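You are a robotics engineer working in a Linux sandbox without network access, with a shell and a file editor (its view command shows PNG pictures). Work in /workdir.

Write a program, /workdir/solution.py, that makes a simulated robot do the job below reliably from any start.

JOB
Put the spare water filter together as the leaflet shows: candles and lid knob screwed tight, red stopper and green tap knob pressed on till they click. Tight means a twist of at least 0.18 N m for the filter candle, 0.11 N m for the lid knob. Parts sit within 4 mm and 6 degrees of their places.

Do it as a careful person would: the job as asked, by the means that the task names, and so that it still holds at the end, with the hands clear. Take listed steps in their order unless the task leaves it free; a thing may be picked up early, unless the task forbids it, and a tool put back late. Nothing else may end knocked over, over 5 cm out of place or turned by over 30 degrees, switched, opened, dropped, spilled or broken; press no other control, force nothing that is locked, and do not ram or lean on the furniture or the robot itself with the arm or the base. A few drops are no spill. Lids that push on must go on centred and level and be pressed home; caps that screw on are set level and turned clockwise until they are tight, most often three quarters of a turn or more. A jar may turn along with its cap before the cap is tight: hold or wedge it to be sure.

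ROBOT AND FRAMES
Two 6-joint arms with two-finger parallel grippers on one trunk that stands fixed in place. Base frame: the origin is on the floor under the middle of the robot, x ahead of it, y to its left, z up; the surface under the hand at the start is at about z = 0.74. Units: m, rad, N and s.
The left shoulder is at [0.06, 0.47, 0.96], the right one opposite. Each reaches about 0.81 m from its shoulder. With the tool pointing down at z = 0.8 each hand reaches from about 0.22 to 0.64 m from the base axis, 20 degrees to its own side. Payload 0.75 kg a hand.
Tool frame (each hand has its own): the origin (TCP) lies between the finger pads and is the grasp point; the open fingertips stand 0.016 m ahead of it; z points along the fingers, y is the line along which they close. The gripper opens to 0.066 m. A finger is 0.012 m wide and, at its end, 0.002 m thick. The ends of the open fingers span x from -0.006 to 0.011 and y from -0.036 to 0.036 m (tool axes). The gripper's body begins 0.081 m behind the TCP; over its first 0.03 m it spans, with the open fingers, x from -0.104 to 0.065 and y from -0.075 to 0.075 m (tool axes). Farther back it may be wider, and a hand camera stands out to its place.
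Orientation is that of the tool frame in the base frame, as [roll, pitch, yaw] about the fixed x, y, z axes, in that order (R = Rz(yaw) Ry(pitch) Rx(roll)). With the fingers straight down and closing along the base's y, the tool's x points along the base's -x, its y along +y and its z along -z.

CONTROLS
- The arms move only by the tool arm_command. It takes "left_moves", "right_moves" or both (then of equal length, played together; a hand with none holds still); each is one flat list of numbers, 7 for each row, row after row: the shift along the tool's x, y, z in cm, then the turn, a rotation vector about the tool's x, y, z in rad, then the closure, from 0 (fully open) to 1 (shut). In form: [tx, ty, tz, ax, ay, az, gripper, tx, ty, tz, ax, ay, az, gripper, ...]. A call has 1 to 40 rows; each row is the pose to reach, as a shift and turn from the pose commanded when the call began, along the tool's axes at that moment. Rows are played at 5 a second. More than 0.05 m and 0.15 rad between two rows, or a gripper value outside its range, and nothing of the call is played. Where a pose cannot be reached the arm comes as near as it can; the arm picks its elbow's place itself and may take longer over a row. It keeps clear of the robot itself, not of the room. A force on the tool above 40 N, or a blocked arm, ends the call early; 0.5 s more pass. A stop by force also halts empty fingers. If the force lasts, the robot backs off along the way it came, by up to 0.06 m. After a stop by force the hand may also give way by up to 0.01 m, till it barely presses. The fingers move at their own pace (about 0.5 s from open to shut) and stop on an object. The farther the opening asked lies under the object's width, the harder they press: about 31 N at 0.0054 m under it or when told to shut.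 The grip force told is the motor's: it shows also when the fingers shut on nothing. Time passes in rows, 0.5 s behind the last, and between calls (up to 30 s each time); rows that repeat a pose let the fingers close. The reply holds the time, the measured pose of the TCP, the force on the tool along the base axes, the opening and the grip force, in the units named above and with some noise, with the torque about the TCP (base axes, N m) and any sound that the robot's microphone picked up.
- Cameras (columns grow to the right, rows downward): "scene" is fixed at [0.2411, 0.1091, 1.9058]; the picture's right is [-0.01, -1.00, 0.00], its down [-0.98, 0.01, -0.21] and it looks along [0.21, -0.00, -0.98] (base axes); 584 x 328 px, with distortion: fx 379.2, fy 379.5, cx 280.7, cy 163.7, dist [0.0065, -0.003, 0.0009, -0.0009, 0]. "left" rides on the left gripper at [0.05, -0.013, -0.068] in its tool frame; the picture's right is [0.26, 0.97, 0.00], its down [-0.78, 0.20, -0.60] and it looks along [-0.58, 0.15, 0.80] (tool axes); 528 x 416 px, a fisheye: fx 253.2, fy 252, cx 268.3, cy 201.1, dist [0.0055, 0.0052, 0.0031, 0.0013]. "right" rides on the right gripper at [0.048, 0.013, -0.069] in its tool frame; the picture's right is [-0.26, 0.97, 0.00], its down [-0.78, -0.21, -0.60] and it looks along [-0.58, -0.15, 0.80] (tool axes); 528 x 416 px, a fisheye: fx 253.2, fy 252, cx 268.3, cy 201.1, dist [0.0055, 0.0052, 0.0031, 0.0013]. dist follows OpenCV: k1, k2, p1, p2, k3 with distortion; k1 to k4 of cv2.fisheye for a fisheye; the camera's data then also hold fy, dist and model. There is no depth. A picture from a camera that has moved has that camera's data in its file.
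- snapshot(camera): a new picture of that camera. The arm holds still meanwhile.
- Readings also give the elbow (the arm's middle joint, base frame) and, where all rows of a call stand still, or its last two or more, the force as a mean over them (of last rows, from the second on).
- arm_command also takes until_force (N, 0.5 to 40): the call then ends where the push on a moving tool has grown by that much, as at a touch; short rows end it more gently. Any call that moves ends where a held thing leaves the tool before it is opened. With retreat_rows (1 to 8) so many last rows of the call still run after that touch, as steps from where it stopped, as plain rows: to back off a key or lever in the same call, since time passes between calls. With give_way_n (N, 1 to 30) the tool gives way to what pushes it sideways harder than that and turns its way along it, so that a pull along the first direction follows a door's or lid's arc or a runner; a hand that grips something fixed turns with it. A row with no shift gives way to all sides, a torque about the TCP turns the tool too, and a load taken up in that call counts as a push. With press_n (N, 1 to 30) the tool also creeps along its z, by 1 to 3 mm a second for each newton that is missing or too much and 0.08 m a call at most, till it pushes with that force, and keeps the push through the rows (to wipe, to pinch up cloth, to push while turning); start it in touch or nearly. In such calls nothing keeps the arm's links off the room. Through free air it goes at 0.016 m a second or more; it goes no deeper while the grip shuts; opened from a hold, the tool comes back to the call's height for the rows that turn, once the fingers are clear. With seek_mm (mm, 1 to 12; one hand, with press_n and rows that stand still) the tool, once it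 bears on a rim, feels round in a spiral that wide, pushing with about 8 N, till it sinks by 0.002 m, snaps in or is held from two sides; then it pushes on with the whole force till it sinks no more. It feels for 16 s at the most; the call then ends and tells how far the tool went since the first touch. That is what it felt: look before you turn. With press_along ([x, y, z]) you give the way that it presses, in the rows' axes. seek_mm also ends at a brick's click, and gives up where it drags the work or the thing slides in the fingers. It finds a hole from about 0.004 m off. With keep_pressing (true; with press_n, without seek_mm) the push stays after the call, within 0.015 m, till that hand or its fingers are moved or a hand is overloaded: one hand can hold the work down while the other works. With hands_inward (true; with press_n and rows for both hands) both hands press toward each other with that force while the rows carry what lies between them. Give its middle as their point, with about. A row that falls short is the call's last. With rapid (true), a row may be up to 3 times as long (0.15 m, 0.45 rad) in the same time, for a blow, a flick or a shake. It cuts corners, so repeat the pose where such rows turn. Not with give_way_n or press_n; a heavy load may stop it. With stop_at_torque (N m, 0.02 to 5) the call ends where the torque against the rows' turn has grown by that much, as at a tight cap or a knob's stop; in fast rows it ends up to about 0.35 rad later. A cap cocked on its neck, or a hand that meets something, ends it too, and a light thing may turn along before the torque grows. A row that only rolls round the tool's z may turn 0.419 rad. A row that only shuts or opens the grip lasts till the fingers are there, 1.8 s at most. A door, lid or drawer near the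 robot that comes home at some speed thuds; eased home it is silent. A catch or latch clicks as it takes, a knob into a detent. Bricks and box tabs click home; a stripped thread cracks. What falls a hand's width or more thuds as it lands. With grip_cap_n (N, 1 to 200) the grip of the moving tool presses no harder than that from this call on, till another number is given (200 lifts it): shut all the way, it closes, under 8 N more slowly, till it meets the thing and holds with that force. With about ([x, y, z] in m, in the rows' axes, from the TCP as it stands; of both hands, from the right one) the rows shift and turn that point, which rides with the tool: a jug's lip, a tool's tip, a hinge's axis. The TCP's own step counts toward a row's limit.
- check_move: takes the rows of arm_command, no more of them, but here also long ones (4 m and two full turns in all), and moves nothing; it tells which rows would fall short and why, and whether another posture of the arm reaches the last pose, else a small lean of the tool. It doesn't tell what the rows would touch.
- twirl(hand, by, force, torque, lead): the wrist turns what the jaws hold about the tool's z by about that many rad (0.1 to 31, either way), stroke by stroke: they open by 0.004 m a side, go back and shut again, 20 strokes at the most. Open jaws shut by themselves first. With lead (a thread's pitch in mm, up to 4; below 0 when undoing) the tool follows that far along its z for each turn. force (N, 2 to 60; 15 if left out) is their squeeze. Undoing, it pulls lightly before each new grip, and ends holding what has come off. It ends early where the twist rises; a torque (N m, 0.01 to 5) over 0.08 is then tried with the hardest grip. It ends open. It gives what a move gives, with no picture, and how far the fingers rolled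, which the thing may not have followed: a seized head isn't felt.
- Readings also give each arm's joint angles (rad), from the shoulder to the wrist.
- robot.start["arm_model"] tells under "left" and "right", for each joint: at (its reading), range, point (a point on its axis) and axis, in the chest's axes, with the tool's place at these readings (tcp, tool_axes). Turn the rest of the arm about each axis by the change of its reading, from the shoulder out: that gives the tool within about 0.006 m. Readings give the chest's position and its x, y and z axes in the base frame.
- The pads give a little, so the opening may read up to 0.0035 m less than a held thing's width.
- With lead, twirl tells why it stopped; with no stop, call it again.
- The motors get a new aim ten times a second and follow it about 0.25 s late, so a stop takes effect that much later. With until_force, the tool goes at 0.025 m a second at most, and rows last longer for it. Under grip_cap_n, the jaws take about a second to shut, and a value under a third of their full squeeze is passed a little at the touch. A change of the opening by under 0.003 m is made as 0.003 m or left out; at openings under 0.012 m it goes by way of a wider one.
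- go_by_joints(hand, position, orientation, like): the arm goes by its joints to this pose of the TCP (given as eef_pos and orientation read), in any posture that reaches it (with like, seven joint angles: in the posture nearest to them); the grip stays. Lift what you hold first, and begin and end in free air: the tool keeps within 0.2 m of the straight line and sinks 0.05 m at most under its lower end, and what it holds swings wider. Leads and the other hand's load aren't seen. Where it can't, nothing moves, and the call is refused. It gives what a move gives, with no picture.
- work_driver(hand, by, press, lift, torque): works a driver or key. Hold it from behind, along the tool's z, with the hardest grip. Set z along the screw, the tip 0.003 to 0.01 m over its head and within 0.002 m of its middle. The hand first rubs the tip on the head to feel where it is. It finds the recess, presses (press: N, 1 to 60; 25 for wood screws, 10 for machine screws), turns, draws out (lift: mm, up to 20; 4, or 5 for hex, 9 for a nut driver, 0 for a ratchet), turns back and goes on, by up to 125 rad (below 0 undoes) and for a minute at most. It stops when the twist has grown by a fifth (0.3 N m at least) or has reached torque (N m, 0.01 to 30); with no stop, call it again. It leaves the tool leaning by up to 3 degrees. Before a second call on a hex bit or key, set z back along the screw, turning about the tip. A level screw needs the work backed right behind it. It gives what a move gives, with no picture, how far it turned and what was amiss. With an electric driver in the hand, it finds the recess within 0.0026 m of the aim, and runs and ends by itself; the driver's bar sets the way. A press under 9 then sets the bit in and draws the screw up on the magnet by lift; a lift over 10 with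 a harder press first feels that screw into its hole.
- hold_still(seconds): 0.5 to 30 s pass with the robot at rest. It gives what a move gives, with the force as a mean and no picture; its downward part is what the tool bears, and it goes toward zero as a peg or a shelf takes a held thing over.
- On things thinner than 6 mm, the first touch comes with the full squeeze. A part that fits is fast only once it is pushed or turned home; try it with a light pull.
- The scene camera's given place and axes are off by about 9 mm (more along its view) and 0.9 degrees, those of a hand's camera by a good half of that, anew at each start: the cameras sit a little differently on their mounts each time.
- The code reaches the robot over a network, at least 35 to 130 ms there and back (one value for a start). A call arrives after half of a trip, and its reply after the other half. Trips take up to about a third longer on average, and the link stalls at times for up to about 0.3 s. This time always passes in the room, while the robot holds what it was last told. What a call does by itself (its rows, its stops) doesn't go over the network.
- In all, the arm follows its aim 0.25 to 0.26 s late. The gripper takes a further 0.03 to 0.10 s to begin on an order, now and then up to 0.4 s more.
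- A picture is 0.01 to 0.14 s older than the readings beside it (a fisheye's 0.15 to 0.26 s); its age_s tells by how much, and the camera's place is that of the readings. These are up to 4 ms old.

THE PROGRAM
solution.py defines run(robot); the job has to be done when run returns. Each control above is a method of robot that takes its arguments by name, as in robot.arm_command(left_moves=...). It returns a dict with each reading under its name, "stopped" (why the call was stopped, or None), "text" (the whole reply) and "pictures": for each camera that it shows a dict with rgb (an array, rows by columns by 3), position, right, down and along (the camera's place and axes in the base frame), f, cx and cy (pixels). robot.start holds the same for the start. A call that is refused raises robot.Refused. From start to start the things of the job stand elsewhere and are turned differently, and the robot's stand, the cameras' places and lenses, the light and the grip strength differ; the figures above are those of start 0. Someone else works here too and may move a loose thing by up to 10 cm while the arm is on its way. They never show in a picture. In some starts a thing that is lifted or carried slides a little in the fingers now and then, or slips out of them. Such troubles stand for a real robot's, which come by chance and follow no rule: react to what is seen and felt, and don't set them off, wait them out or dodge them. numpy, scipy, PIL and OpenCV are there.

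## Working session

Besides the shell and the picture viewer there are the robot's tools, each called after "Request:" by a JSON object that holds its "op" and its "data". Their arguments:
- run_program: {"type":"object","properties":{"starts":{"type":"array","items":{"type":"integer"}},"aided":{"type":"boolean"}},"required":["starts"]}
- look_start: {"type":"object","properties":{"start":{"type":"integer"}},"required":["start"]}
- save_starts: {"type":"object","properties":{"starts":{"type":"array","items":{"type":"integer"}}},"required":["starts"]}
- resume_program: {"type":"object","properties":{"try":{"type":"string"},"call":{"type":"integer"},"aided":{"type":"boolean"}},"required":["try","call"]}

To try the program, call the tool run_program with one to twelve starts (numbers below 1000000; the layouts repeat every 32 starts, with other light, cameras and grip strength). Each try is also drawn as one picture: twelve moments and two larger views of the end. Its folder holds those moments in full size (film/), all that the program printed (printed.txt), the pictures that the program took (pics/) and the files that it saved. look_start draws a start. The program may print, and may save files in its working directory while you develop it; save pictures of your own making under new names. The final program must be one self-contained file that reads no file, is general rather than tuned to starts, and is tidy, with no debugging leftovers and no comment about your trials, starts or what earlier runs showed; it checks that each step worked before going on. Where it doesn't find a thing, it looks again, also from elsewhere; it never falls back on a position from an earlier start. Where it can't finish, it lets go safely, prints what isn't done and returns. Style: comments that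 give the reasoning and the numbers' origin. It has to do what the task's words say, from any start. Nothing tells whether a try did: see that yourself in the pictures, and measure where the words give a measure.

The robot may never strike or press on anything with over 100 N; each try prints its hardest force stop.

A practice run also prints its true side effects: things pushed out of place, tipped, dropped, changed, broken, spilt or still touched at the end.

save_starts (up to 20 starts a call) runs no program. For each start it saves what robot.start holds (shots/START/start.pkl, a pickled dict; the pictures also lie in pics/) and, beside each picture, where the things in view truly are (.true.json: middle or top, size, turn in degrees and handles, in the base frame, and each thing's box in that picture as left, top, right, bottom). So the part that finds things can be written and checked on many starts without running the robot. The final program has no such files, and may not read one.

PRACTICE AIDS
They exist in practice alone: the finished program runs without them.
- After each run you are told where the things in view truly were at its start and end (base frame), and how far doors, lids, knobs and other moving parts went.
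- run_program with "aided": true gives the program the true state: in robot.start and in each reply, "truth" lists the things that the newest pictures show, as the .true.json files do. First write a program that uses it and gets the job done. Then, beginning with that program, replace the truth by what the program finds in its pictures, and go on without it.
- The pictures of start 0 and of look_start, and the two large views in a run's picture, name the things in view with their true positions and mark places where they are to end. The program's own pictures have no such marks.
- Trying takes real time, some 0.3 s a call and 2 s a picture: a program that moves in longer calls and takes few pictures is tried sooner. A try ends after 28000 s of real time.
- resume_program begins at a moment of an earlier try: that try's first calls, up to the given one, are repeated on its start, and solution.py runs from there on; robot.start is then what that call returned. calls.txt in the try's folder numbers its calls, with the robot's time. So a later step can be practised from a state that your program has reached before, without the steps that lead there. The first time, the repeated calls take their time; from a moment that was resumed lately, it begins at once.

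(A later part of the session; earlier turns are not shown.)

View /workdir/v/a.png

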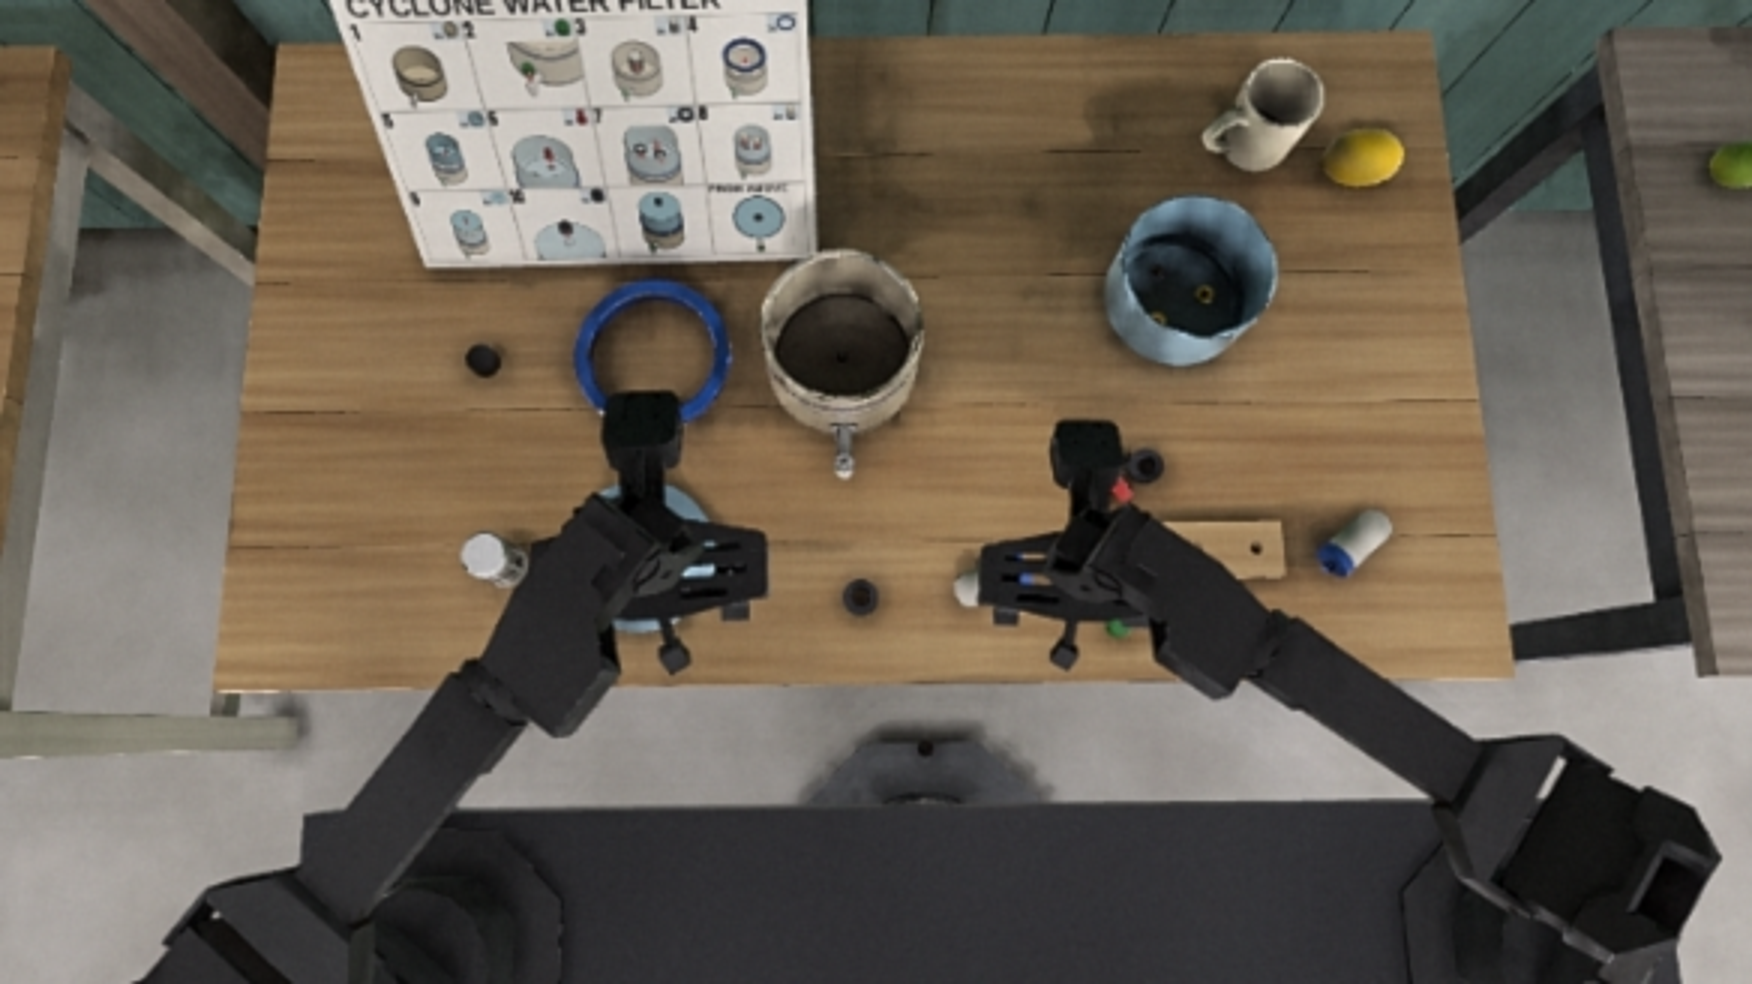

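View /workdir/v/b.png

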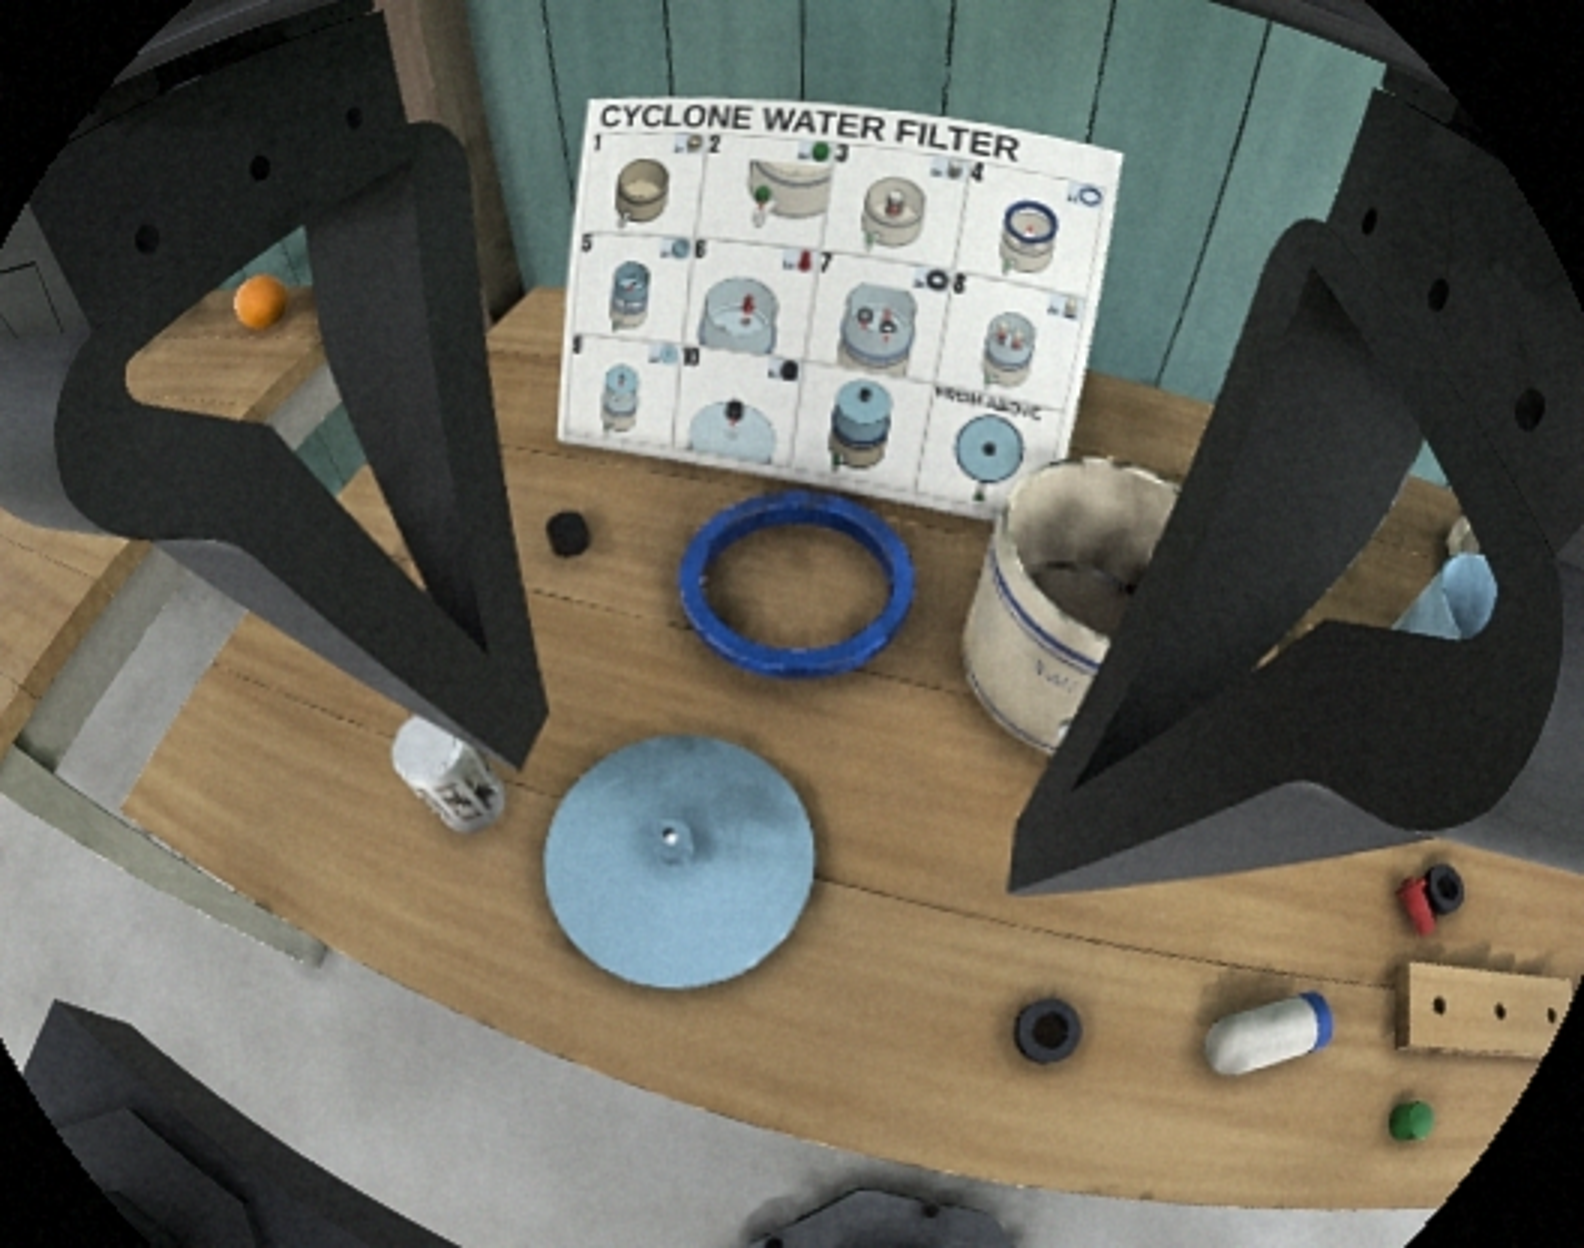

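View /workdir/v/scenes0.png

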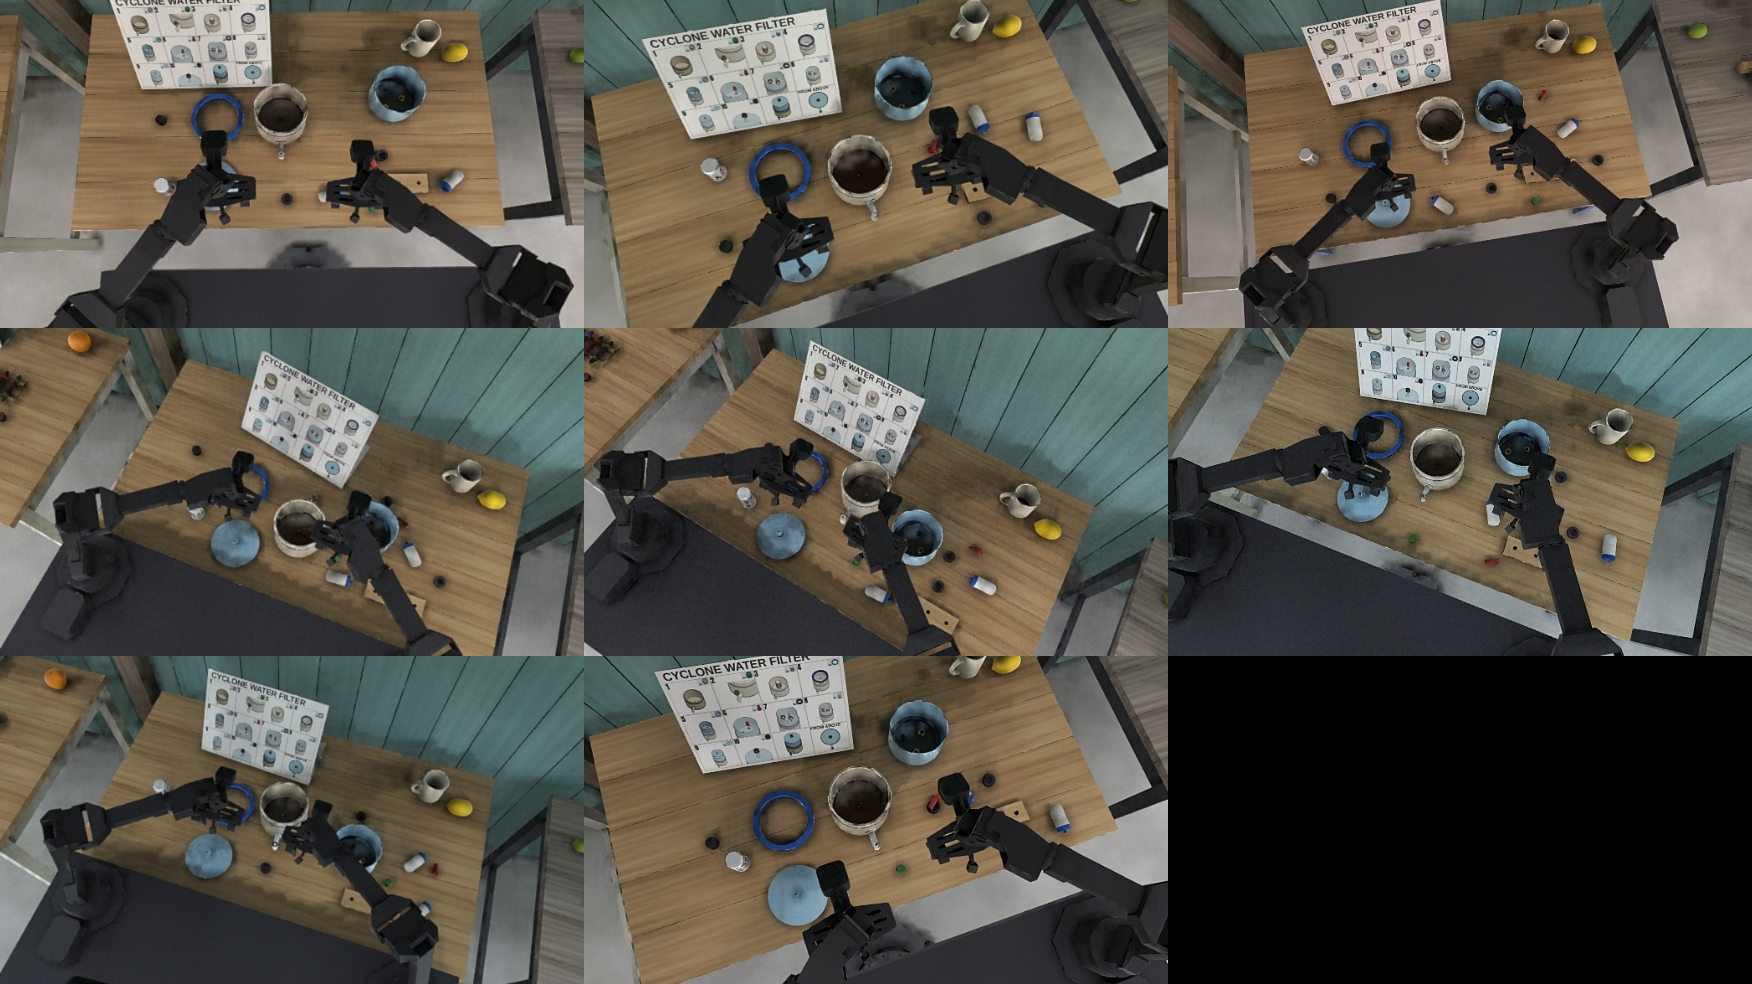

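```bash
cd /workdir; cat > truth.py <<'E'
import json,glob
def truth(s):
    out=[]
    for c in ['scene','left','right']:
        for t in json.load(open(f'/workdir/shots/{s}/pics/000_{c}.true.json'))['things']:
            if not any(o['name']==t['name'] and o['centre']==t['centre'] for o in out): out.append(t)
    return out
E
python3 -c "
from truth import *
import collections
D=collections.defaultdict(list)
for s in range(32):
    for t in truth(s): D[t['name']].append((s,t))
for n,l in D.items():
    print(n,len(l),set(tuple(t['size']) for s,t in l), set(k for s,t in l for k in t))
    print('  ',' | '.join(f\"{s}:{t['centre'][0]:.2f},{t['centre'][1]:.2f},{t['centre'][2]:.3f} y{t['yaw']:.0f}\"+(f\" t{t['tilt']}\" if t['tilt'] else '') for s,t in l))
"
```

```text
filter crock 32 {(0.156, 0.208, 0.12)} {'yaw', 'centre', 'box', 'size', 'foot_top_z', 'name', 'tilt'}
   0:0.60,0.12,0.800 y-90 | 1:0.47,-0.05,0.800 y-89 | 2:0.54,-0.05,0.800 y-92 | 3:0.43,-0.04,0.800 y86 | 4:0.52,0.02,0.800 y-96 | 5:0.50,-0.02,0.800 y-91 | 6:0.50,0.02,0.800 y-86 | 7:0.55,-0.06,0.800 y-88 | 8:0.51,-0.12,0.800 y-94 | 9:0.39,0.02,0.800 y-88 | 10:0.47,-0.05,0.800 y83 | 11:0.46,-0.17,0.800 y-84 | 12:0.50,-0.04,0.800 y0 | 13:0.52,-0.04,0.800 y-96 | 14:0.43,-0.06,0.800 y-77 | 15:0.48,0.05,0.800 y-90 | 16:0.41,-0.03,0.800 y-88 | 17:0.55,0.05,0.800 y-70 | 18:0.50,0.04,0.800 y-90 | 19:0.46,0.05,0.800 y104 | 20:0.55,0.04,0.800 y-60 | 21:0.50,0.01,0.800 y-96 | 22:0.53,0.04,0.800 y-107 | 23:0.54,-0.05,0.800 y-92 | 24:0.44,0.06,0.800 y-80 | 25:0.51,0.02,0.800 y90 | 26:0.52,-0.05,0.800 y-107 | 27:0.49,-0.04,0.800 y-87 | 28:0.46,-0.03,0.800 y-91 | 29:0.48,-0.10,0.800 y179 | 30:0.44,-0.04,0.800 y89 | 31:0.51,0.05,0.800 y85
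mineral cartridge 32 {(0.044, 0.044, 0.076)} {'yaw', 'centre', 'box', 'size', 'foot_top_z', 'name', 'tilt'}
   0:0.41,0.46,0.778 y112 | 1:0.63,0.31,0.778 y31 | 2:0.54,0.39,0.778 y-93 | 3:0.35,0.29,0.778 y121 | 4:0.34,0.33,0.778 y-25 | 5:0.39,0.28,0.778 y100 | 6:0.48,0.45,0.778 y-93 | 7:0.53,0.29,0.778 y155 | 8:0.54,0.24,0.778 y-12 | 9:0.44,0.43,0.778 y-131 | 10:0.31,0.32,0.778 y-94 | 11:0.52,0.26,0.778 y105 | 12:0.46,0.38,0.778 y59 | 13:0.47,0.31,0.778 y-141 | 14:0.44,0.30,0.778 y16 | 15:0.63,0.42,0.778 y-73 | 16:0.30,0.35,0.778 y117 | 17:0.28,0.38,0.778 y-5 | 18:0.31,0.41,0.778 y-40 | 19:0.44,0.38,0.778 y27 | 20:0.34,0.23,0.778 y-159 | 21:0.56,0.39,0.778 y27 | 22:0.51,0.52,0.778 y-25 | 23:0.55,0.32,0.778 y150 | 24:0.62,0.41,0.778 y139 | 25:0.39,0.45,0.778 y77 | 26:0.34,0.30,0.778 y-175 | 27:0.44,0.36,0.778 y-137 | 28:0.61,-0.01,0.778 y-13 | 29:0.60,0.23,0.778 y-1 | 30:0.34,0.32,0.778 y73 | 31:0.48,0.47,0.778 y-35
filter collar 32 {(0.162, 0.162, 0.02)} {'yaw', 'centre', 'box', 'size', 'foot_top_z', 'name', 'tilt'}
   0:0.63,0.32,0.750 y-88 | 1:0.57,0.15,0.750 y-170 | 2:0.56,0.20,0.750 y-85 | 3:0.50,0.19,0.750 y-95 | 4:0.52,0.24,0.750 y-87 | 5:0.56,0.19,0.750 y-99 | 6:0.52,0.21,0.750 y-88 | 7:0.60,0.15,0.750 y83 | 8:0.50,0.11,0.750 y-90 | 9:0.54,0.22,0.750 y-70 | 10:0.58,0.16,0.750 y-77 | 11:0.58,0.09,0.750 y-112 | 12:0.51,0.18,0.750 y-75 | 13:0.54,0.17,0.750 y85 | 14:0.54,0.18,0.750 y-89 | 15:0.54,0.29,0.750 y-91 | 16:0.53,0.28,0.750 y-3 | 17:0.56,0.27,0.750 y-102 | 18:0.60,0.24,0.750 y174 | 19:0.52,0.25,0.750 y-90 | 20:0.58,0.30,0.750 y69 | 21:0.52,0.21,0.750 y-86 | 22:0.59,0.33,0.750 y89 | 23:0.55,0.13,0.750 y-92 | 24:0.57,0.26,0.750 y-84 | 25:0.50,0.21,0.750 y-96 | 26:0.55,0.15,0.750 y-91 | 27:0.56,0.17,0.750 y-89 | 28:0.55,0.18,0.750 y-84 | 29:0.56,0.10,0.750 y-90 |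 30:0.60,0.15,0.750 y1 | 31:0.55,0.24,0.750 y89
upper chamber 32 {(0.152, 0.152, 0.095)} {'yaw', 'centre', 'box', 'size', 'foot_top_z', 'name', 'tilt'}
   0:0.69,-0.24,0.787 y-61 | 1:0.69,-0.23,0.787 y-175 | 2:0.60,-0.25,0.787 y-149 | 3:0.49,-0.25,0.787 y-90 | 4:0.49,-0.20,0.787 y-90 | 5:0.66,-0.24,0.787 y119 | 6:0.46,-0.24,0.787 y-77 | 7:0.70,-0.26,0.787 y-36 | 8:0.53,-0.31,0.787 y3 | 9:0.69,-0.21,0.787 y52 | 10:0.70,-0.26,0.787 y8 | 11:0.54,-0.35,0.787 y-90 | 12:0.49,-0.24,0.787 y-85 | 13:0.63,-0.27,0.787 y6 | 14:0.70,-0.23,0.787 y-160 | 15:0.60,-0.20,0.787 y-139 | 16:0.55,-0.21,0.787 y-83 | 17:0.52,-0.16,0.787 y-4 | 18:0.50,-0.19,0.787 y-92 | 19:0.52,-0.15,0.787 y-95 | 20:0.50,-0.20,0.787 y-177 | 21:0.56,-0.18,0.787 y6 | 22:0.70,-0.18,0.787 y60 | 23:0.55,-0.23,0.787 y-85 | 24:0.61,-0.18,0.787 y-167 | 25:0.49,-0.16,0.787 y0 | 26:0.57,-0.25,0.787 y-89 | 27:0.62,-0.25,0.787 y-179 | 28:0.58,-0.26,0.787 y91 | 29:0.65,-0.35,0.787 y-22 | 30:0.55,-0.24,0.787 y-24 | 31:0.64,-0.15,0.787 y78
filter lid 32 {(0.154, 0.154, 0.044)} {'yaw', 'centre', 'box', 'size', 'foot_top_z', 'name', 'tilt'}
   0:0.42,0.33,0.762 y-175 | 1:0.36,0.16,0.762 y-73 | 2:0.35,0.17,0.762 y-89 | 3:0.30,0.14,0.762 y-92 | 4:0.29,0.17,0.762 y-85 | 5:0.35,0.16,0.762 y-91 | 6:0.32,0.21,0.762 y-86 | 7:0.40,0.17,0.762 y-88 | 8:0.32,0.09,0.762 y87 | 9:0.32,0.19,0.762 y-90 | 10:0.35,0.18,0.762 y-99 | 11:0.36,0.06,0.762 y87 | 12:0.29,0.16,0.762 y-94 | 13:0.35,0.15,0.762 y-88 | 14:0.33,0.16,0.762 y-90 | 15:0.36,0.27,0.762 y-91 | 16:0.33,0.20,0.762 y-4 | 17:0.36,0.26,0.762 y-90 | 18:0.38,0.24,0.762 y-88 | 19:0.30,0.26,0.762 y-96 | 20:0.37,0.43,0.762 y91 | 21:0.31,0.21,0.762 y-108 | 22:0.38,0.33,0.762 y100 | 23:0.37,0.18,0.762 y-89 | 24:0.36,0.26,0.762 y-95 | 25:0.29,0.24,0.762 y-95 | 26:0.34,0.17,0.762 y-95 | 27:0.36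,0.19,0.762 y-96 | 28:0.35,0.20,0.762 y-103 | 29:0.37,0.16,0.762 y-83 | 30:0.40,0.17,0.762 y-7 | 31:0.30,0.19,0.762 y-91
candle seal 64 {(0.036, 0.036, 0.01)} {'yaw', 'centre', 'box', 'size', 'foot_top_z', 'name', 'tilt'}
   0:0.51,-0.19,0.745 y174 | 0:0.38,0.10,0.745 y76 | 1:0.29,-0.32,0.745 y-63 | 1:0.52,-0.29,0.745 y-76 | 2:0.38,-0.55,0.745 y48 | 2:0.34,-0.18,0.745 y-90 | 3:0.42,-0.50,0.745 y-89 | 3:0.62,-0.28,0.745 y-97 | 4:0.41,-0.33,0.745 y34 | 4:0.51,-0.32,0.745 y-115 | 5:0.63,-0.39,0.745 y-173 | 5:0.48,-0.47,0.745 y-125 | 6:0.61,-0.23,0.745 y-56 | 6:0.34,0.02,0.745 y-19 | 7:0.51,-0.24,0.745 y141 | 7:0.53,-0.42,0.745 y-117 | 8:0.53,-0.53,0.745 y127 | 8:0.54,-0.44,0.745 y-96 | 9:0.52,-0.15,0.745 y100 | 9:0.55,-0.36,0.745 y178 | 10:0.49,-0.21,0.745 y67 | 10:0.69,-0.45,0.745 y30 | 11:0.65,-0.52,0.745 y-132 | 11:0.72,-0.31,0.745 y110 | 12:0.41,-0.38,0.745 y106 | 12:0.56,-0.39,0.745 y-22 | 13:0.54,-0.40,0.745 y77 | 13:0.76,-0.34,0.745 y-103 | 14:0.50,-0.23,0.745 y41 | 14:0.56,-0.44,0.745 y-138 | 15:0.50,-0.47,0.745 y17 | 15:0.57,-0.39,0.745 y-40 | 16:0.26,-0.18,0.745 y-83 | 16:0.40,-0.31,0.745 y172 | 17:0.71,-0.22,0.745 y-83 | 17:0.45,-0.43,0.745 y-112 | 18:0.68,-0.31,0.745 y152 | 18:0.64,-0.37,0.745 y-100 | 19:0.39,-0.17,0.745 y-31 | 19:0.41,-0.47,0.745 y-13 | 20:0.33,-0.51,0.745 y34 | 20:0.69,-0.31,0.745 y-168 | 21:0.59,-0.40,0.745 y-58 | 21:0.41,-0.38,0.745 y167 | 22:0.49,-0.15,0.745 y-99 | 22:0.47,-0.37,0.745 y-135 | 23:0.49,-0.50,0.745 y24 | 23:0.57,-0.43,0.745 y-74 | 24:0.35,-0.15,0.745 y-149 | 24:0.40,-0.47,0.745 y21 | 25:0.45,-0.35,0.745 y-164 | 25:0.59,-0.43,0.745 y-143 | 26:0.52,-0.52,0.745 y-104 | 26:0.70,-0.37,0.745 y-164 | 27:0.47,-0.37,0.745 y120 | 27:0.45,-0.26,0.745 y-127 | 28:0.63,-0.09,0.745 y-89 | 28:0.34,-0.24,0.745 y-134 | 29:0.53,-0.50,0.745 y103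 | 29:0.30,-0.44,0.745 y120 | 30:0.58,-0.43,0.745 y69 | 30:0.46,-0.41,0.745 y-57 | 31:0.28,-0.15,0.745 y-85 | 31:0.45,-0.50,0.745 y18
tap knob 32 {(0.024, 0.024, 0.02)} {'yaw', 'centre', 'box', 'size', 'foot_top_z', 'name', 'tilt'}
   0:0.34,-0.16,0.750 y84 | 1:0.28,-0.48,0.750 y15 | 2:0.28,-0.32,0.750 y-140 | 3:0.37,-0.18,0.750 y-56 | 4:0.34,-0.08,0.750 y-133 | 5:0.29,-0.04,0.750 y-129 | 6:0.41,-0.37,0.750 y78 | 7:0.38,-0.10,0.750 y23 | 8:0.36,-0.07,0.750 y-53 | 9:0.39,-0.48,0.750 y-77 | 10:0.45,-0.44,0.750 y138 | 11:0.29,-0.55,0.750 y90 | 12:0.29,0.01,0.750 y135 | 13:0.30,-0.53,0.750 y-171 | 14:0.28,-0.23,0.750 y121 | 15:0.62,-0.04,0.750 y-159 | 16:0.34,-0.19,0.750 y100 | 17:0.70,-0.13,0.750 y-55 | 18:0.34,0.13,0.750 y-94 | 19:0.27,-0.01,0.750 y-159 | 20:0.29,0.01,0.750 y134 | 21:0.60,-0.32,0.750 y-76 | 22:0.32,-0.15,0.750 y-86 | 23:0.43,-0.51,0.750 y-85 | 24:0.46,-0.21,0.750 y-144 | 25:0.36,-0.20,0.750 y126 | 26:0.45,-0.24,0.750 y167 | 27:0.39,-0.17,0.750 y65 | 28:0.46,-0.47,0.750 y-137 | 29:0.34,-0.23,0.750 y142 | 30:0.28,-0.16,0.750 y6 | 31:0.47,-0.20,0.750 y138
blanking stopper 32 {(0.022, 0.022, 0.041)} {'yaw', 'centre', 'box', 'size', 'foot_top_z', 'name', 'tilt'}
   0:0.49,-0.16,0.749 y126 t97 | 1:0.52,-0.26,0.749 y-100 t97 | 2:0.64,-0.41,0.749 y69 t97 | 3:0.57,-0.34,0.749 y1 t97 | 4:0.57,-0.38,0.749 y173 t97 | 5:0.31,-0.27,0.749 y176 t97 | 6:0.50,-0.51,0.749 y-65 t97 | 7:0.52,-0.25,0.757 y-109 t90 | 8:0.26,-0.56,0.749 y63 t97 | 9:0.23,-0.39,0.749 y154 t97 | 10:0.31,-0.37,0.749 y-173 t97 | 11:0.44,-0.45,0.749 y127 t97 | 12:0.57,-0.46,0.749 y-42 t97 | 13:0.47,-0.30,0.749 y-146 t97 | 14:0.34,-0.27,0.749 y-143 t97 | 15:0.30,-0.39,0.749 y138 t97 | 16:0.43,-0.30,0.749 y14 t97 | 17:0.50,-0.43,0.749 y-14 t97 | 18:0.65,-0.23,0.749 y80 t97 | 19:0.48,-0.31,0.749 y-150 t97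 | 20:0.58,-0.37,0.749 y-2 t97 | 21:0.54,-0.41,0.749 y-150 t97 | 22:0.34,-0.40,0.749 y-155 t97 | 23:0.30,-0.37,0.749 y-158 t97 | 24:0.42,-0.48,0.749 y-86 t97 | 25:0.55,-0.32,0.749 y-80 t97 | 26:0.55,-0.46,0.749 y-129 t97 | 27:0.30,-0.29,0.749 y-145 t97 | 28:0.31,-0.29,0.749 y93 t97 | 29:0.46,-0.46,0.749 y-174 t97 | 30:0.31,-0.43,0.749 y-141 t97 | 31:0.40,-0.13,0.749 y-145 t97
lid knob 32 {(0.032, 0.032, 0.022)} {'yaw', 'centre', 'box', 'size', 'foot_top_z', 'name', 'tilt'}
   0:0.63,0.49,0.751 y-26 | 1:0.43,0.33,0.751 y-160 | 2:0.40,0.34,0.751 y132 | 3:0.56,0.39,0.751 y-118 | 4:0.53,0.39,0.751 y8 | 5:0.50,0.36,0.751 y-168 | 6:0.46,0.35,0.751 y-115 | 7:0.60,0.35,0.751 y133 | 8:0.42,0.33,0.751 y-36 | 9:0.28,0.35,0.751 y-82 | 10:0.43,0.38,0.751 y176 | 11:0.42,0.18,0.751 y97 | 12:0.34,0.32,0.751 y132 | 13:0.54,0.39,0.751 y-19 | 14:0.42,0.39,0.751 y-21 | 15:0.42,0.44,0.751 y178 | 16:0.37,0.36,0.751 y53 | 17:0.53,0.51,0.751 y112 | 18:0.53,0.37,0.751 y-159 | 19:0.30,0.42,0.751 y-90 | 20:0.48,0.45,0.751 y-93 | 21:0.43,0.36,0.751 y-77 | 22:0.64,0.49,0.751 y38 | 23:0.42,0.35,0.751 y-44 | 24:0.53,0.43,0.751 y-135 | 25:0.52,0.45,0.751 y-140 | 26:0.59,0.36,0.751 y110 | 27:0.63,0.39,0.751 y24 | 28:0.59,0.42,0.751 y77 | 29:0.43,0.37,0.751 y-92 | 30:0.54,0.33,0.751 y17 | 31:0.30,0.32,0.751 y-9
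filter candle 64 {(0.036, 0.036, 0.082)} {'yaw', 'centre', 'box', 'size', 'foot_top_z', 'name', 'tilt'}
   0:0.42,-0.40,0.757 y-135 t92 | 0:0.39,-0.03,0.757 y24 t91 | 1:0.48,-0.54,0.757 y83 t92 | 1:0.55,-0.41,0.757 y-83 t91 | 2:0.51,-0.47,0.757 y35 t91 | 2:0.32,-0.01,0.757 y141 t91 | 3:0.32,-0.21,0.757 y11 t92 | 3:0.47,-0.40,0.757 y135 t91 | 4:0.29,-0.19,0.757 y10 t91 | 4:0.48,-0.44,0.757 y-172 t91 | 5:0.45,-0.23,0.757 y121 t92 | 5:0.47,-0.58,0.757 y-77 t91 | 6:0.35,-0.48,0.757 y59 t91 | 6:0.50,-0.44,0.757 y59 t91 | 7:0.37,-0.55,0.757 y-87 t92 | 7:0.52,-0.33,0.757 y-58 t91 | 8:0.41,-0.45,0.757 y154 t92 | 8:0.35,-0.26,0.757 y69 t91 | 9:0.31,-0.16,0.757 y28 t92 | 9:0.44,-0.40,0.758 y-82 t95 | 10:0.54,-0.32,0.757 y-127 t91 | 10:0.45,-0.26,0.757 y-156 t91 | 11:0.38,-0.30,0.757 y106 t92 | 11:0.52,-0.55,0.757 y171 t91 | 12:0.43,-0.51,0.757 y-43 t92 | 12:0.34,-0.11,0.757 y5 t91 | 13:0.44,-0.19,0.757 y93 t91 | 13:0.45,-0.37,0.757 y106 t91 | 14:0.42,-0.50,0.757 y166 t92 | 14:0.54,-0.34,0.757 y-11 t91 | 15:0.32,-0.09,0.757 y-44 t92 | 15:0.33,0.12,0.757 y-100 t91 | 16:0.67,-0.37,0.757 y40 t92 | 16:0.47,-0.40,0.757 y9 t91 | 17:0.44,-0.36,0.757 y-160 t92 | 17:0.54,-0.36,0.757 y-35 t91 | 18:0.32,-0.01,0.757 y-13 t92 | 18:0.69,-0.08,0.757 y64 t91 | 19:0.39,-0.32,0.757 y-156 t92 | 19:0.30,-0.45,0.757 y170 t91 | 20:0.72,-0.18,0.757 y-81 t92 | 20:0.31,-0.17,0.757 y87 t91 | 21:0.41,-0.21,0.757 y-111 t92 | 21:0.31,-0.08,0.757 y-93 t91 | 22:0.30,-0.30,0.757 y0 t92 | 22:0.53,-0.27,0.757 y-49 t91 | 23:0.57,-0.36,0.757 y155 t92 | 23:0.63,-0.50,0.757 y95 t91 | 24:0.49,-0.40,0.757 y-43 t91 | 24:0.67,-0.35,0.757 y16 t91 | 25:0.63,-0.24,0.757 y-44 t91 | 25:0.28,0.02,0.757 y-39 t91 | 26:0.39,-0.54,0.757 y12 t91 | 26:0.32,-0.22,0.757 y-120 t91 | 27:0.54,-0.47,0.757 y-61 t92 | 27:0.58,-0.37,0.757 y123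 t91 | 28:0.38,-0.17,0.757 y103 t91 | 28:0.56,-0.42,0.757 y-131 t91 | 29:0.47,-0.61,0.757 y-66 t92 | 29:0.33,-0.14,0.757 y172 t91 | 30:0.39,-0.24,0.757 y138 t92 | 30:0.69,-0.49,0.757 y48 t92 | 31:0.58,-0.38,0.757 y132 t91 | 31:0.44,-0.36,0.757 y53 t91
candle holder 32 {(0.18, 0.056, 0.016)} {'yaw', 'centre', 'box', 'size', 'foot_top_z', 'name', 'tilt'}
   0:0.42,-0.23,0.748 y-90 | 1:0.37,-0.39,0.748 y-90 | 2:0.37,-0.39,0.748 y-90 | 3:0.32,-0.39,0.748 y-90 | 4:0.32,-0.34,0.748 y-90 | 5:0.37,-0.39,0.748 y-90 | 6:0.32,-0.34,0.748 y-90 | 7:0.42,-0.39,0.748 y-90 | 8:0.32,-0.43,0.748 y-90 | 9:0.38,-0.32,0.748 y-91 | 10:0.34,-0.41,0.748 y-116 | 11:0.37,-0.48,0.748 y-90 | 12:0.32,-0.39,0.748 y-90 | 13:0.37,-0.39,0.748 y-90 | 14:0.37,-0.39,0.748 y-90 | 15:0.37,-0.28,0.748 y-90 | 16:0.32,-0.34,0.748 y-90 | 17:0.37,-0.28,0.748 y-90 | 18:0.37,-0.28,0.748 y-90 | 19:0.32,-0.28,0.748 y-90 | 20:0.37,-0.34,0.748 y-90 | 21:0.32,-0.34,0.748 y-90 | 22:0.37,-0.28,0.748 y-90 | 23:0.33,-0.26,0.748 y-76 | 24:0.37,-0.28,0.748 y-90 | 25:0.32,-0.34,0.748 y-90 | 26:0.37,-0.39,0.748 y-90 | 27:0.37,-0.39,0.748 y-90 | 28:0.37,-0.39,0.748 y-90 | 29:0.37,-0.43,0.748 y-90 | 30:0.38,-0.37,0.748 y-95 | 31:0.32,-0.34,0.748 y-90
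water filter leaflet 3 {(0.42, 0.193, 0.265)} {'yaw', 'centre', 'box', 'size', 'foot_top_z', 'name', 'tilt'}
   8:0.71,0.20,0.873 y-87 | 25:0.75,0.22,0.873 y-88 | 31:0.77,0.20,0.873 y-91
mug 1 {(0.116, 0.078, 0.095)} {'yaw', 'centre', 'box', 'size', 'foot_top_z', 'handles', 'name', 'tilt'}
   8:0.77,-0.52,0.787 y110
```

Request:
{"op": "look_start", "data": {"start": 3}}

```text
time: 0.0
left_eef_pos: [0.3301, 0.1259, 1.0176]
left_orientation: [3.13, -0.009, 3.14]
left_wrist_force: [0.8, -0.9, 1.7]
left_torque: [-0.01, -0.01, 0.0]
left_grip_width: 0.066
left_finger_force: 0.1
left_joint angles: [0.906, 0.283, 0.0, 1.337, -0.002, 1.538, 0.902]
left_elbow: [0.147, 0.3591, 1.2319]
right_eef_pos: [0.3041, -0.1798, 1.0861]
right_orientation: [-3.131, -0.007, -3.14]
right_wrist_force: [-1.0, -0.1, 0.4]
right_torque: [-0.01, 0.03, -0.03]
right_grip_width: 0.066
right_finger_force: 0.0
right_joint angles: [0.873, 0.08, 0.0, 1.384, -0.002, 1.689, 0.869]
right_elbow: [0.114, -0.4061, 1.254]
chest position: [-0.0, -0.0001, 0.9601]
chest axes: [[1.0, 0.0, 0.0], [0.0, 1.0, 0.0], [0.0, 0.0, 1.0]]
pictures: runs/003_start3/pics/000_scene.png, runs/003_start3/pics/000_right.png, runs/003_start3/pics/000_left.png
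```

```bash
cd /workdir; python3 -c "
from PIL import Image
W=Image.new('RGB',(1752,984))
W.paste(Image.open('runs/003_start3/pics/000_scene.png').resize((1752,984),Image.BICUBIC),(0,0))
W.save('v/a.png')
"; cat runs/003_start3/pics/000_scene.json; ls runs/003_start3/*; python3 -c "
import pickle,numpy as np
for s in range(32):
    d=pickle.load(open(f'shots/{s}/start.pkl','rb'))
    p=d['pictures']['scene']
    print(s,p['position'],p['along'],p['f'],p['rgb'].shape,d['pictures']['left']['f'],d['pictures']['left']['rgb'].shape,d['left_eef_pos'],d['right_eef_pos'],d['chest position'], d['arm_model']['left']['point'][1])
"
```

```text
{"position": [-0.0087, -0.1544, 2.163], "right": [0.3585, -0.9335, 0.0], "down": [-0.8675, -0.3331, -0.3694], "along": [0.3449, 0.1324, -0.9293], "f": 450.5, "cx": 280.7, "cy": 163.7, "fy": 451.0, "dist": [0.0065, -0.003, 0.0009, -0.0009, 0], "model": "radial", "age_s": 0.041}000_left.json
000_left.png
000_right.json
000_right.png
000_scene.json
000_scene.png
0 [0.2411 0.1091 1.9058] [ 0.2103 -0.003  -0.9776] 379.2 (328, 584, 3) 253.2 (416, 528, 3) [0.3424, 0.2391, 1.079] [0.3481, -0.0534, 0.9784] [-0.0001, -0.0, 0.9601] [0.06, 0.47, 0.0]
1 [0.2177 0.04   1.8854] [ 0.2576 -0.0856 -0.9625] 439.3 (328, 584, 3) 253.2 (416, 528, 3) [0.3296, 0.1266, 1.0378] [0.3718, -0.1889, 1.0147] [-0.0002, -0.0001, 0.9601] [0.06, 0.47, 0.0]
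2 [ 0.0948 -0.0068  2.2101] [ 0.2305 -0.0374 -0.9724] 450.5 (328, 584, 3) 253.2 (416, 528, 3) [0.3317, 0.1199, 0.9791] [0.3548, -0.2199, 1.0409] [-0.0001, 0.0, 0.96] [0.06, 0.47, 0.0]
3 [-0.0087 -0.1544  2.163 ] [ 0.3449  0.1324 -0.9293] 450.5 (328, 584, 3) 253.2 (416, 528, 3) [0.3301, 0.1259, 1.0176] [0.3041, -0.1798, 1.0861] [-0.0, -0.0001, 0.9601] [0.06, 0.47, 0.0]
4 [ 0.014  -0.301   2.1072] [ 0.3574  0.2102 -0.91  ] 450.5 (328, 584, 3) 253.2 (416, 528, 3) [0.3315, 0.1221, 1.0326] [0.322, -0.1445, 1.0241] [-0.0002, 0.0, 0.96] [0.06, 0.47, 0.0]
5 [ 0.1778 -0.1925  1.8372] [ 0.256   0.0923 -0.9623] 367.7 (328, 584, 3) 253.2 (416, 528, 3) [0.3419, 0.0859, 1.0105] [0.3918, -0.278, 1.0053] [-0.0001, 0.0, 0.9602] [0.06, 0.47, 0.0]
6 [-0.1009 -0.1949  2.1538] [ 0.4001  0.1342 -0.9066] 450.5 (328, 584, 3) 253.2 (416, 528, 3) [0.3243, 0.1402, 1.0215] [0.3331, -0.116, 0.979] [-0.0001, 0.0003, 0.9599] [0.06, 0.47, 0.0]
7 [0.2958 0.0289 1.8641] [ 0.2207 -0.0732 -0.9726] 423.5 (328, 584, 3) 253.2 (416, 528, 3) [0.282, 0.0618, 1.0478] [0.3679, -0.1967, 1.0189] [-0.0001, 0.0, 0.96] [0.06, 0.47, 0.0]
8 [ 0.1586 -0.0716  1.8642] [ 0.2635  0.0048 -0.9646] 450.5 (328, 584, 3) 253.2 (416, 528, 3) [0.3469, 0.0594, 0.978] [0.4551, -0.3361, 1.0074] [0.0, 0.0, 0.96] [0.06, 0.47, 0.0]
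9 [ 0.2052 -0.136   1.876 ] [ 0.1538  0.1621 -0.9747] 317.7 (328, 584, 3) 253.2 (416, 528, 3) [0.3308, 0.1237, 1.0434] [0.3599, -0.2115, 1.0304] [0.0, 0.0, 0.9601] [0.06, 0.47, 0.0]
10 [0.255  0.1545 1.8589] [ 0.2651 -0.1579 -0.9512] 328.4 (328, 584, 3) 253.2 (416, 528, 3) [0.2817, 0.0631, 1.0703] [0.4544, -0.3478, 1.0182] [0.0002, -0.0001, 0.96] [0.06, 0.47, 0.0]
11 [0.2203 0.0257 1.8084] [ 0.2176 -0.1199 -0.9686] 302.4 (328, 584, 3) 253.2 (416, 528, 3) [0.3514, 0.0044, 0.9773] [0.4021, -0.3921, 1.0716] [-0.0001, 0.0001, 0.96] [0.06, 0.47, 0.0]
12 [0.1779 0.0151 1.8622] [ 0.1596 -0.0368 -0.9865] 365.5 (328, 584, 3) 253.2 (416, 528, 3) [0.273, 0.0947, 1.0649] [0.3916, -0.2731, 1.0462] [0.0001, 0.0, 0.96] [0.06, 0.47, 0.0]
13 [0.2256 0.0187 1.8789] [ 0.3019 -0.0521 -0.9519] 424.0 (328, 584, 3) 253.2 (416, 528, 3) [0.3322, 0.1181, 0.9786] [0.3138, -0.1616, 1.0842] [0.0001, -0.0, 0.9598] [0.06, 0.47, 0.0]
14 [ 0.2004 -0.093   1.9048] [ 0.2781  0.0659 -0.9583] 450.5 (328, 584, 3) 253.2 (416, 528, 3) [0.3435, 0.0785, 0.9787] [0.3619, -0.2687, 1.0318] [0.0, 0.0, 0.9601] [0.06, 0.47, 0.0]
15 [0.1143 0.0954 1.8524] [ 0.3403 -0.0396 -0.9395] 450.5 (328, 584, 3) 253.2 (416, 528, 3) [0.3349, 0.1084, 0.9789] [0.3862, -0.1545, 0.9786] [0.0001, -0.0, 0.96] [0.06, 0.47, 0.0]
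16 [-0.3291  0.6617  1.7488] [ 0.5255 -0.5129 -0.6789] 450.5 (328, 584, 3) 253.2 (416, 528, 3) [0.3416, 0.0858, 1.0239] [0.348, -0.231, 1.0868] [0.0, -0.0001, 0.9601] [0.06, 0.47, 0.0]
17 [-0.4786 -1.4391  2.3066] [ 0.4126  0.6508 -0.6374] 450.5 (328, 584, 3) 253.2 (416, 528, 3) [0.3821, 0.1671, 0.9798] [0.3174, -0.1549, 1.0607] [0.0, -0.0001, 0.9601] [0.06, 0.47, 0.0]
18 [0.1566 0.0225 1.7977] [ 0.3471  0.0012 -0.9378] 450.5 (328, 584, 3) 253.2 (416, 528, 3) [0.2768, 0.0829, 1.0658] [0.3635, -0.2034, 1.0495] [0.0001, 0.0001, 0.9601] [0.06, 0.47, 0.0]
19 [-0.4071  0.8222  2.262 ] [ 0.417  -0.4413 -0.7946] 450.5 (328, 584, 3) 253.2 (416, 528, 3) [0.331, 0.122, 0.9801] [0.3742, -0.1846, 1.0119] [-0.0, 0.0, 0.96] [0.06, 0.47, 0.0]
20 [ 0.2595 -0.0145  1.9277] [ 0.2011  0.0469 -0.9785] 450.5 (328, 584, 3) 253.2 (416, 528, 3) [0.2713, 0.1, 1.0672] [0.3803, -0.1702, 0.9791] [-0.0002, -0.0, 0.9598] [0.06, 0.47, 0.0]
21 [0.2312 0.2316 1.8141] [ 0.2143 -0.2398 -0.9469] 403.4 (328, 584, 3) 253.2 (416, 528, 3) [0.3313, 0.1214, 1.0396] [0.3025, -0.1827, 1.1021] [-0.0001, -0.0, 0.9601] [0.06, 0.47, 0.0]
22 [0.264  0.7741 1.5523] [ 0.2508 -0.6352 -0.7305] 334.3 (328, 584, 3) 253.2 (416, 528, 3) [0.3356, 0.1089, 1.0256] [0.3311, -0.121, 1.0324] [0.0002, 0.0, 0.9599] [0.06, 0.47, 0.0]
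23 [ 0.2046 -0.1133  1.8765] [ 0.2632  0.1229 -0.9569] 420.6 (328, 584, 3) 253.2 (416, 528, 3) [0.3372, 0.1016, 1.0158] [0.3047, -0.1792, 1.0652] [0.0, -0.0001, 0.96] [0.06, 0.47, 0.0]
24 [ 0.0376 -0.2468  2.1799] [ 0.3016  0.192  -0.9339] 450.5 (328, 584, 3) 253.2 (416, 528, 3) [0.2746, 0.0905, 1.0621] [0.3743, -0.1836, 1.0092] [0.0, 0.0, 0.9598] [0.06, 0.47, 0.0]
25 [0.2162 0.3247 1.8278] [ 0.2419 -0.27   -0.932 ] 287.5 (328, 584, 3) 253.2 (416, 528, 3) [0.3759, 0.1814, 1.0026] [0.3243, -0.1389, 1.0332] [-0.0, -0.0001, 0.9601] [0.06, 0.47, 0.0]
26 [ 0.0405 -0.2893  2.1436] [ 0.3122  0.1872 -0.9314] 450.5 (328, 584, 3) 253.2 (416, 528, 3) [0.3325, 0.118, 0.9791] [0.3776, -0.1766, 0.9795] [0.0002, -0.0, 0.9599] [0.06, 0.47, 0.0]
27 [0.244  0.1546 1.8319] [ 0.2801 -0.1134 -0.9533] 450.5 (328, 584, 3) 253.2 (416, 528, 3) [0.3411, 0.0889, 0.9783] [0.3254, -0.1349, 1.0503] [0.0001, -0.0, 0.9601] [0.06, 0.47, 0.0]
28 [ 0.0975 -0.0748  1.8574] [ 0.2785  0.079  -0.9572] 357.6 (328, 584, 3) 253.2 (416, 528, 3) [0.3319, 0.1204, 0.9794] [0.3244, -0.1384, 1.047] [0.0001, 0.0001, 0.9602] [0.06, 0.47, 0.0]
29 [ 0.054  -0.1711  2.2383] [ 0.3058  0.0547 -0.9505] 450.5 (328, 584, 3) 253.2 (416, 528, 3) [0.3518, 0.0207, 0.9784] [0.2948, -0.1959, 1.0951] [-0.0001, 0.0001, 0.9601] [0.06, 0.47, 0.0]
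30 [ 0.0592 -0.516   1.7336] [ 0.4039  0.3835 -0.8305] 361.8 (328, 584, 3) 253.2 (416, 528, 3) [0.341, 0.0896, 1.0139] [0.3621, -0.2079, 1.0251] [-0.0001, -0.0001, 0.96] [0.06, 0.47, 0.0]
31 [-0.3258 -1.2774  1.879 ] [ 0.3943  0.7012 -0.594 ] 450.5 (328, 584, 3) 253.2 (416, 528, 3) [0.3898, 0.1471, 0.9801] [0.3214, -0.1449, 1.0636] [0.0, 0.0, 0.96] [0.06, 0.47, 0.0]
```

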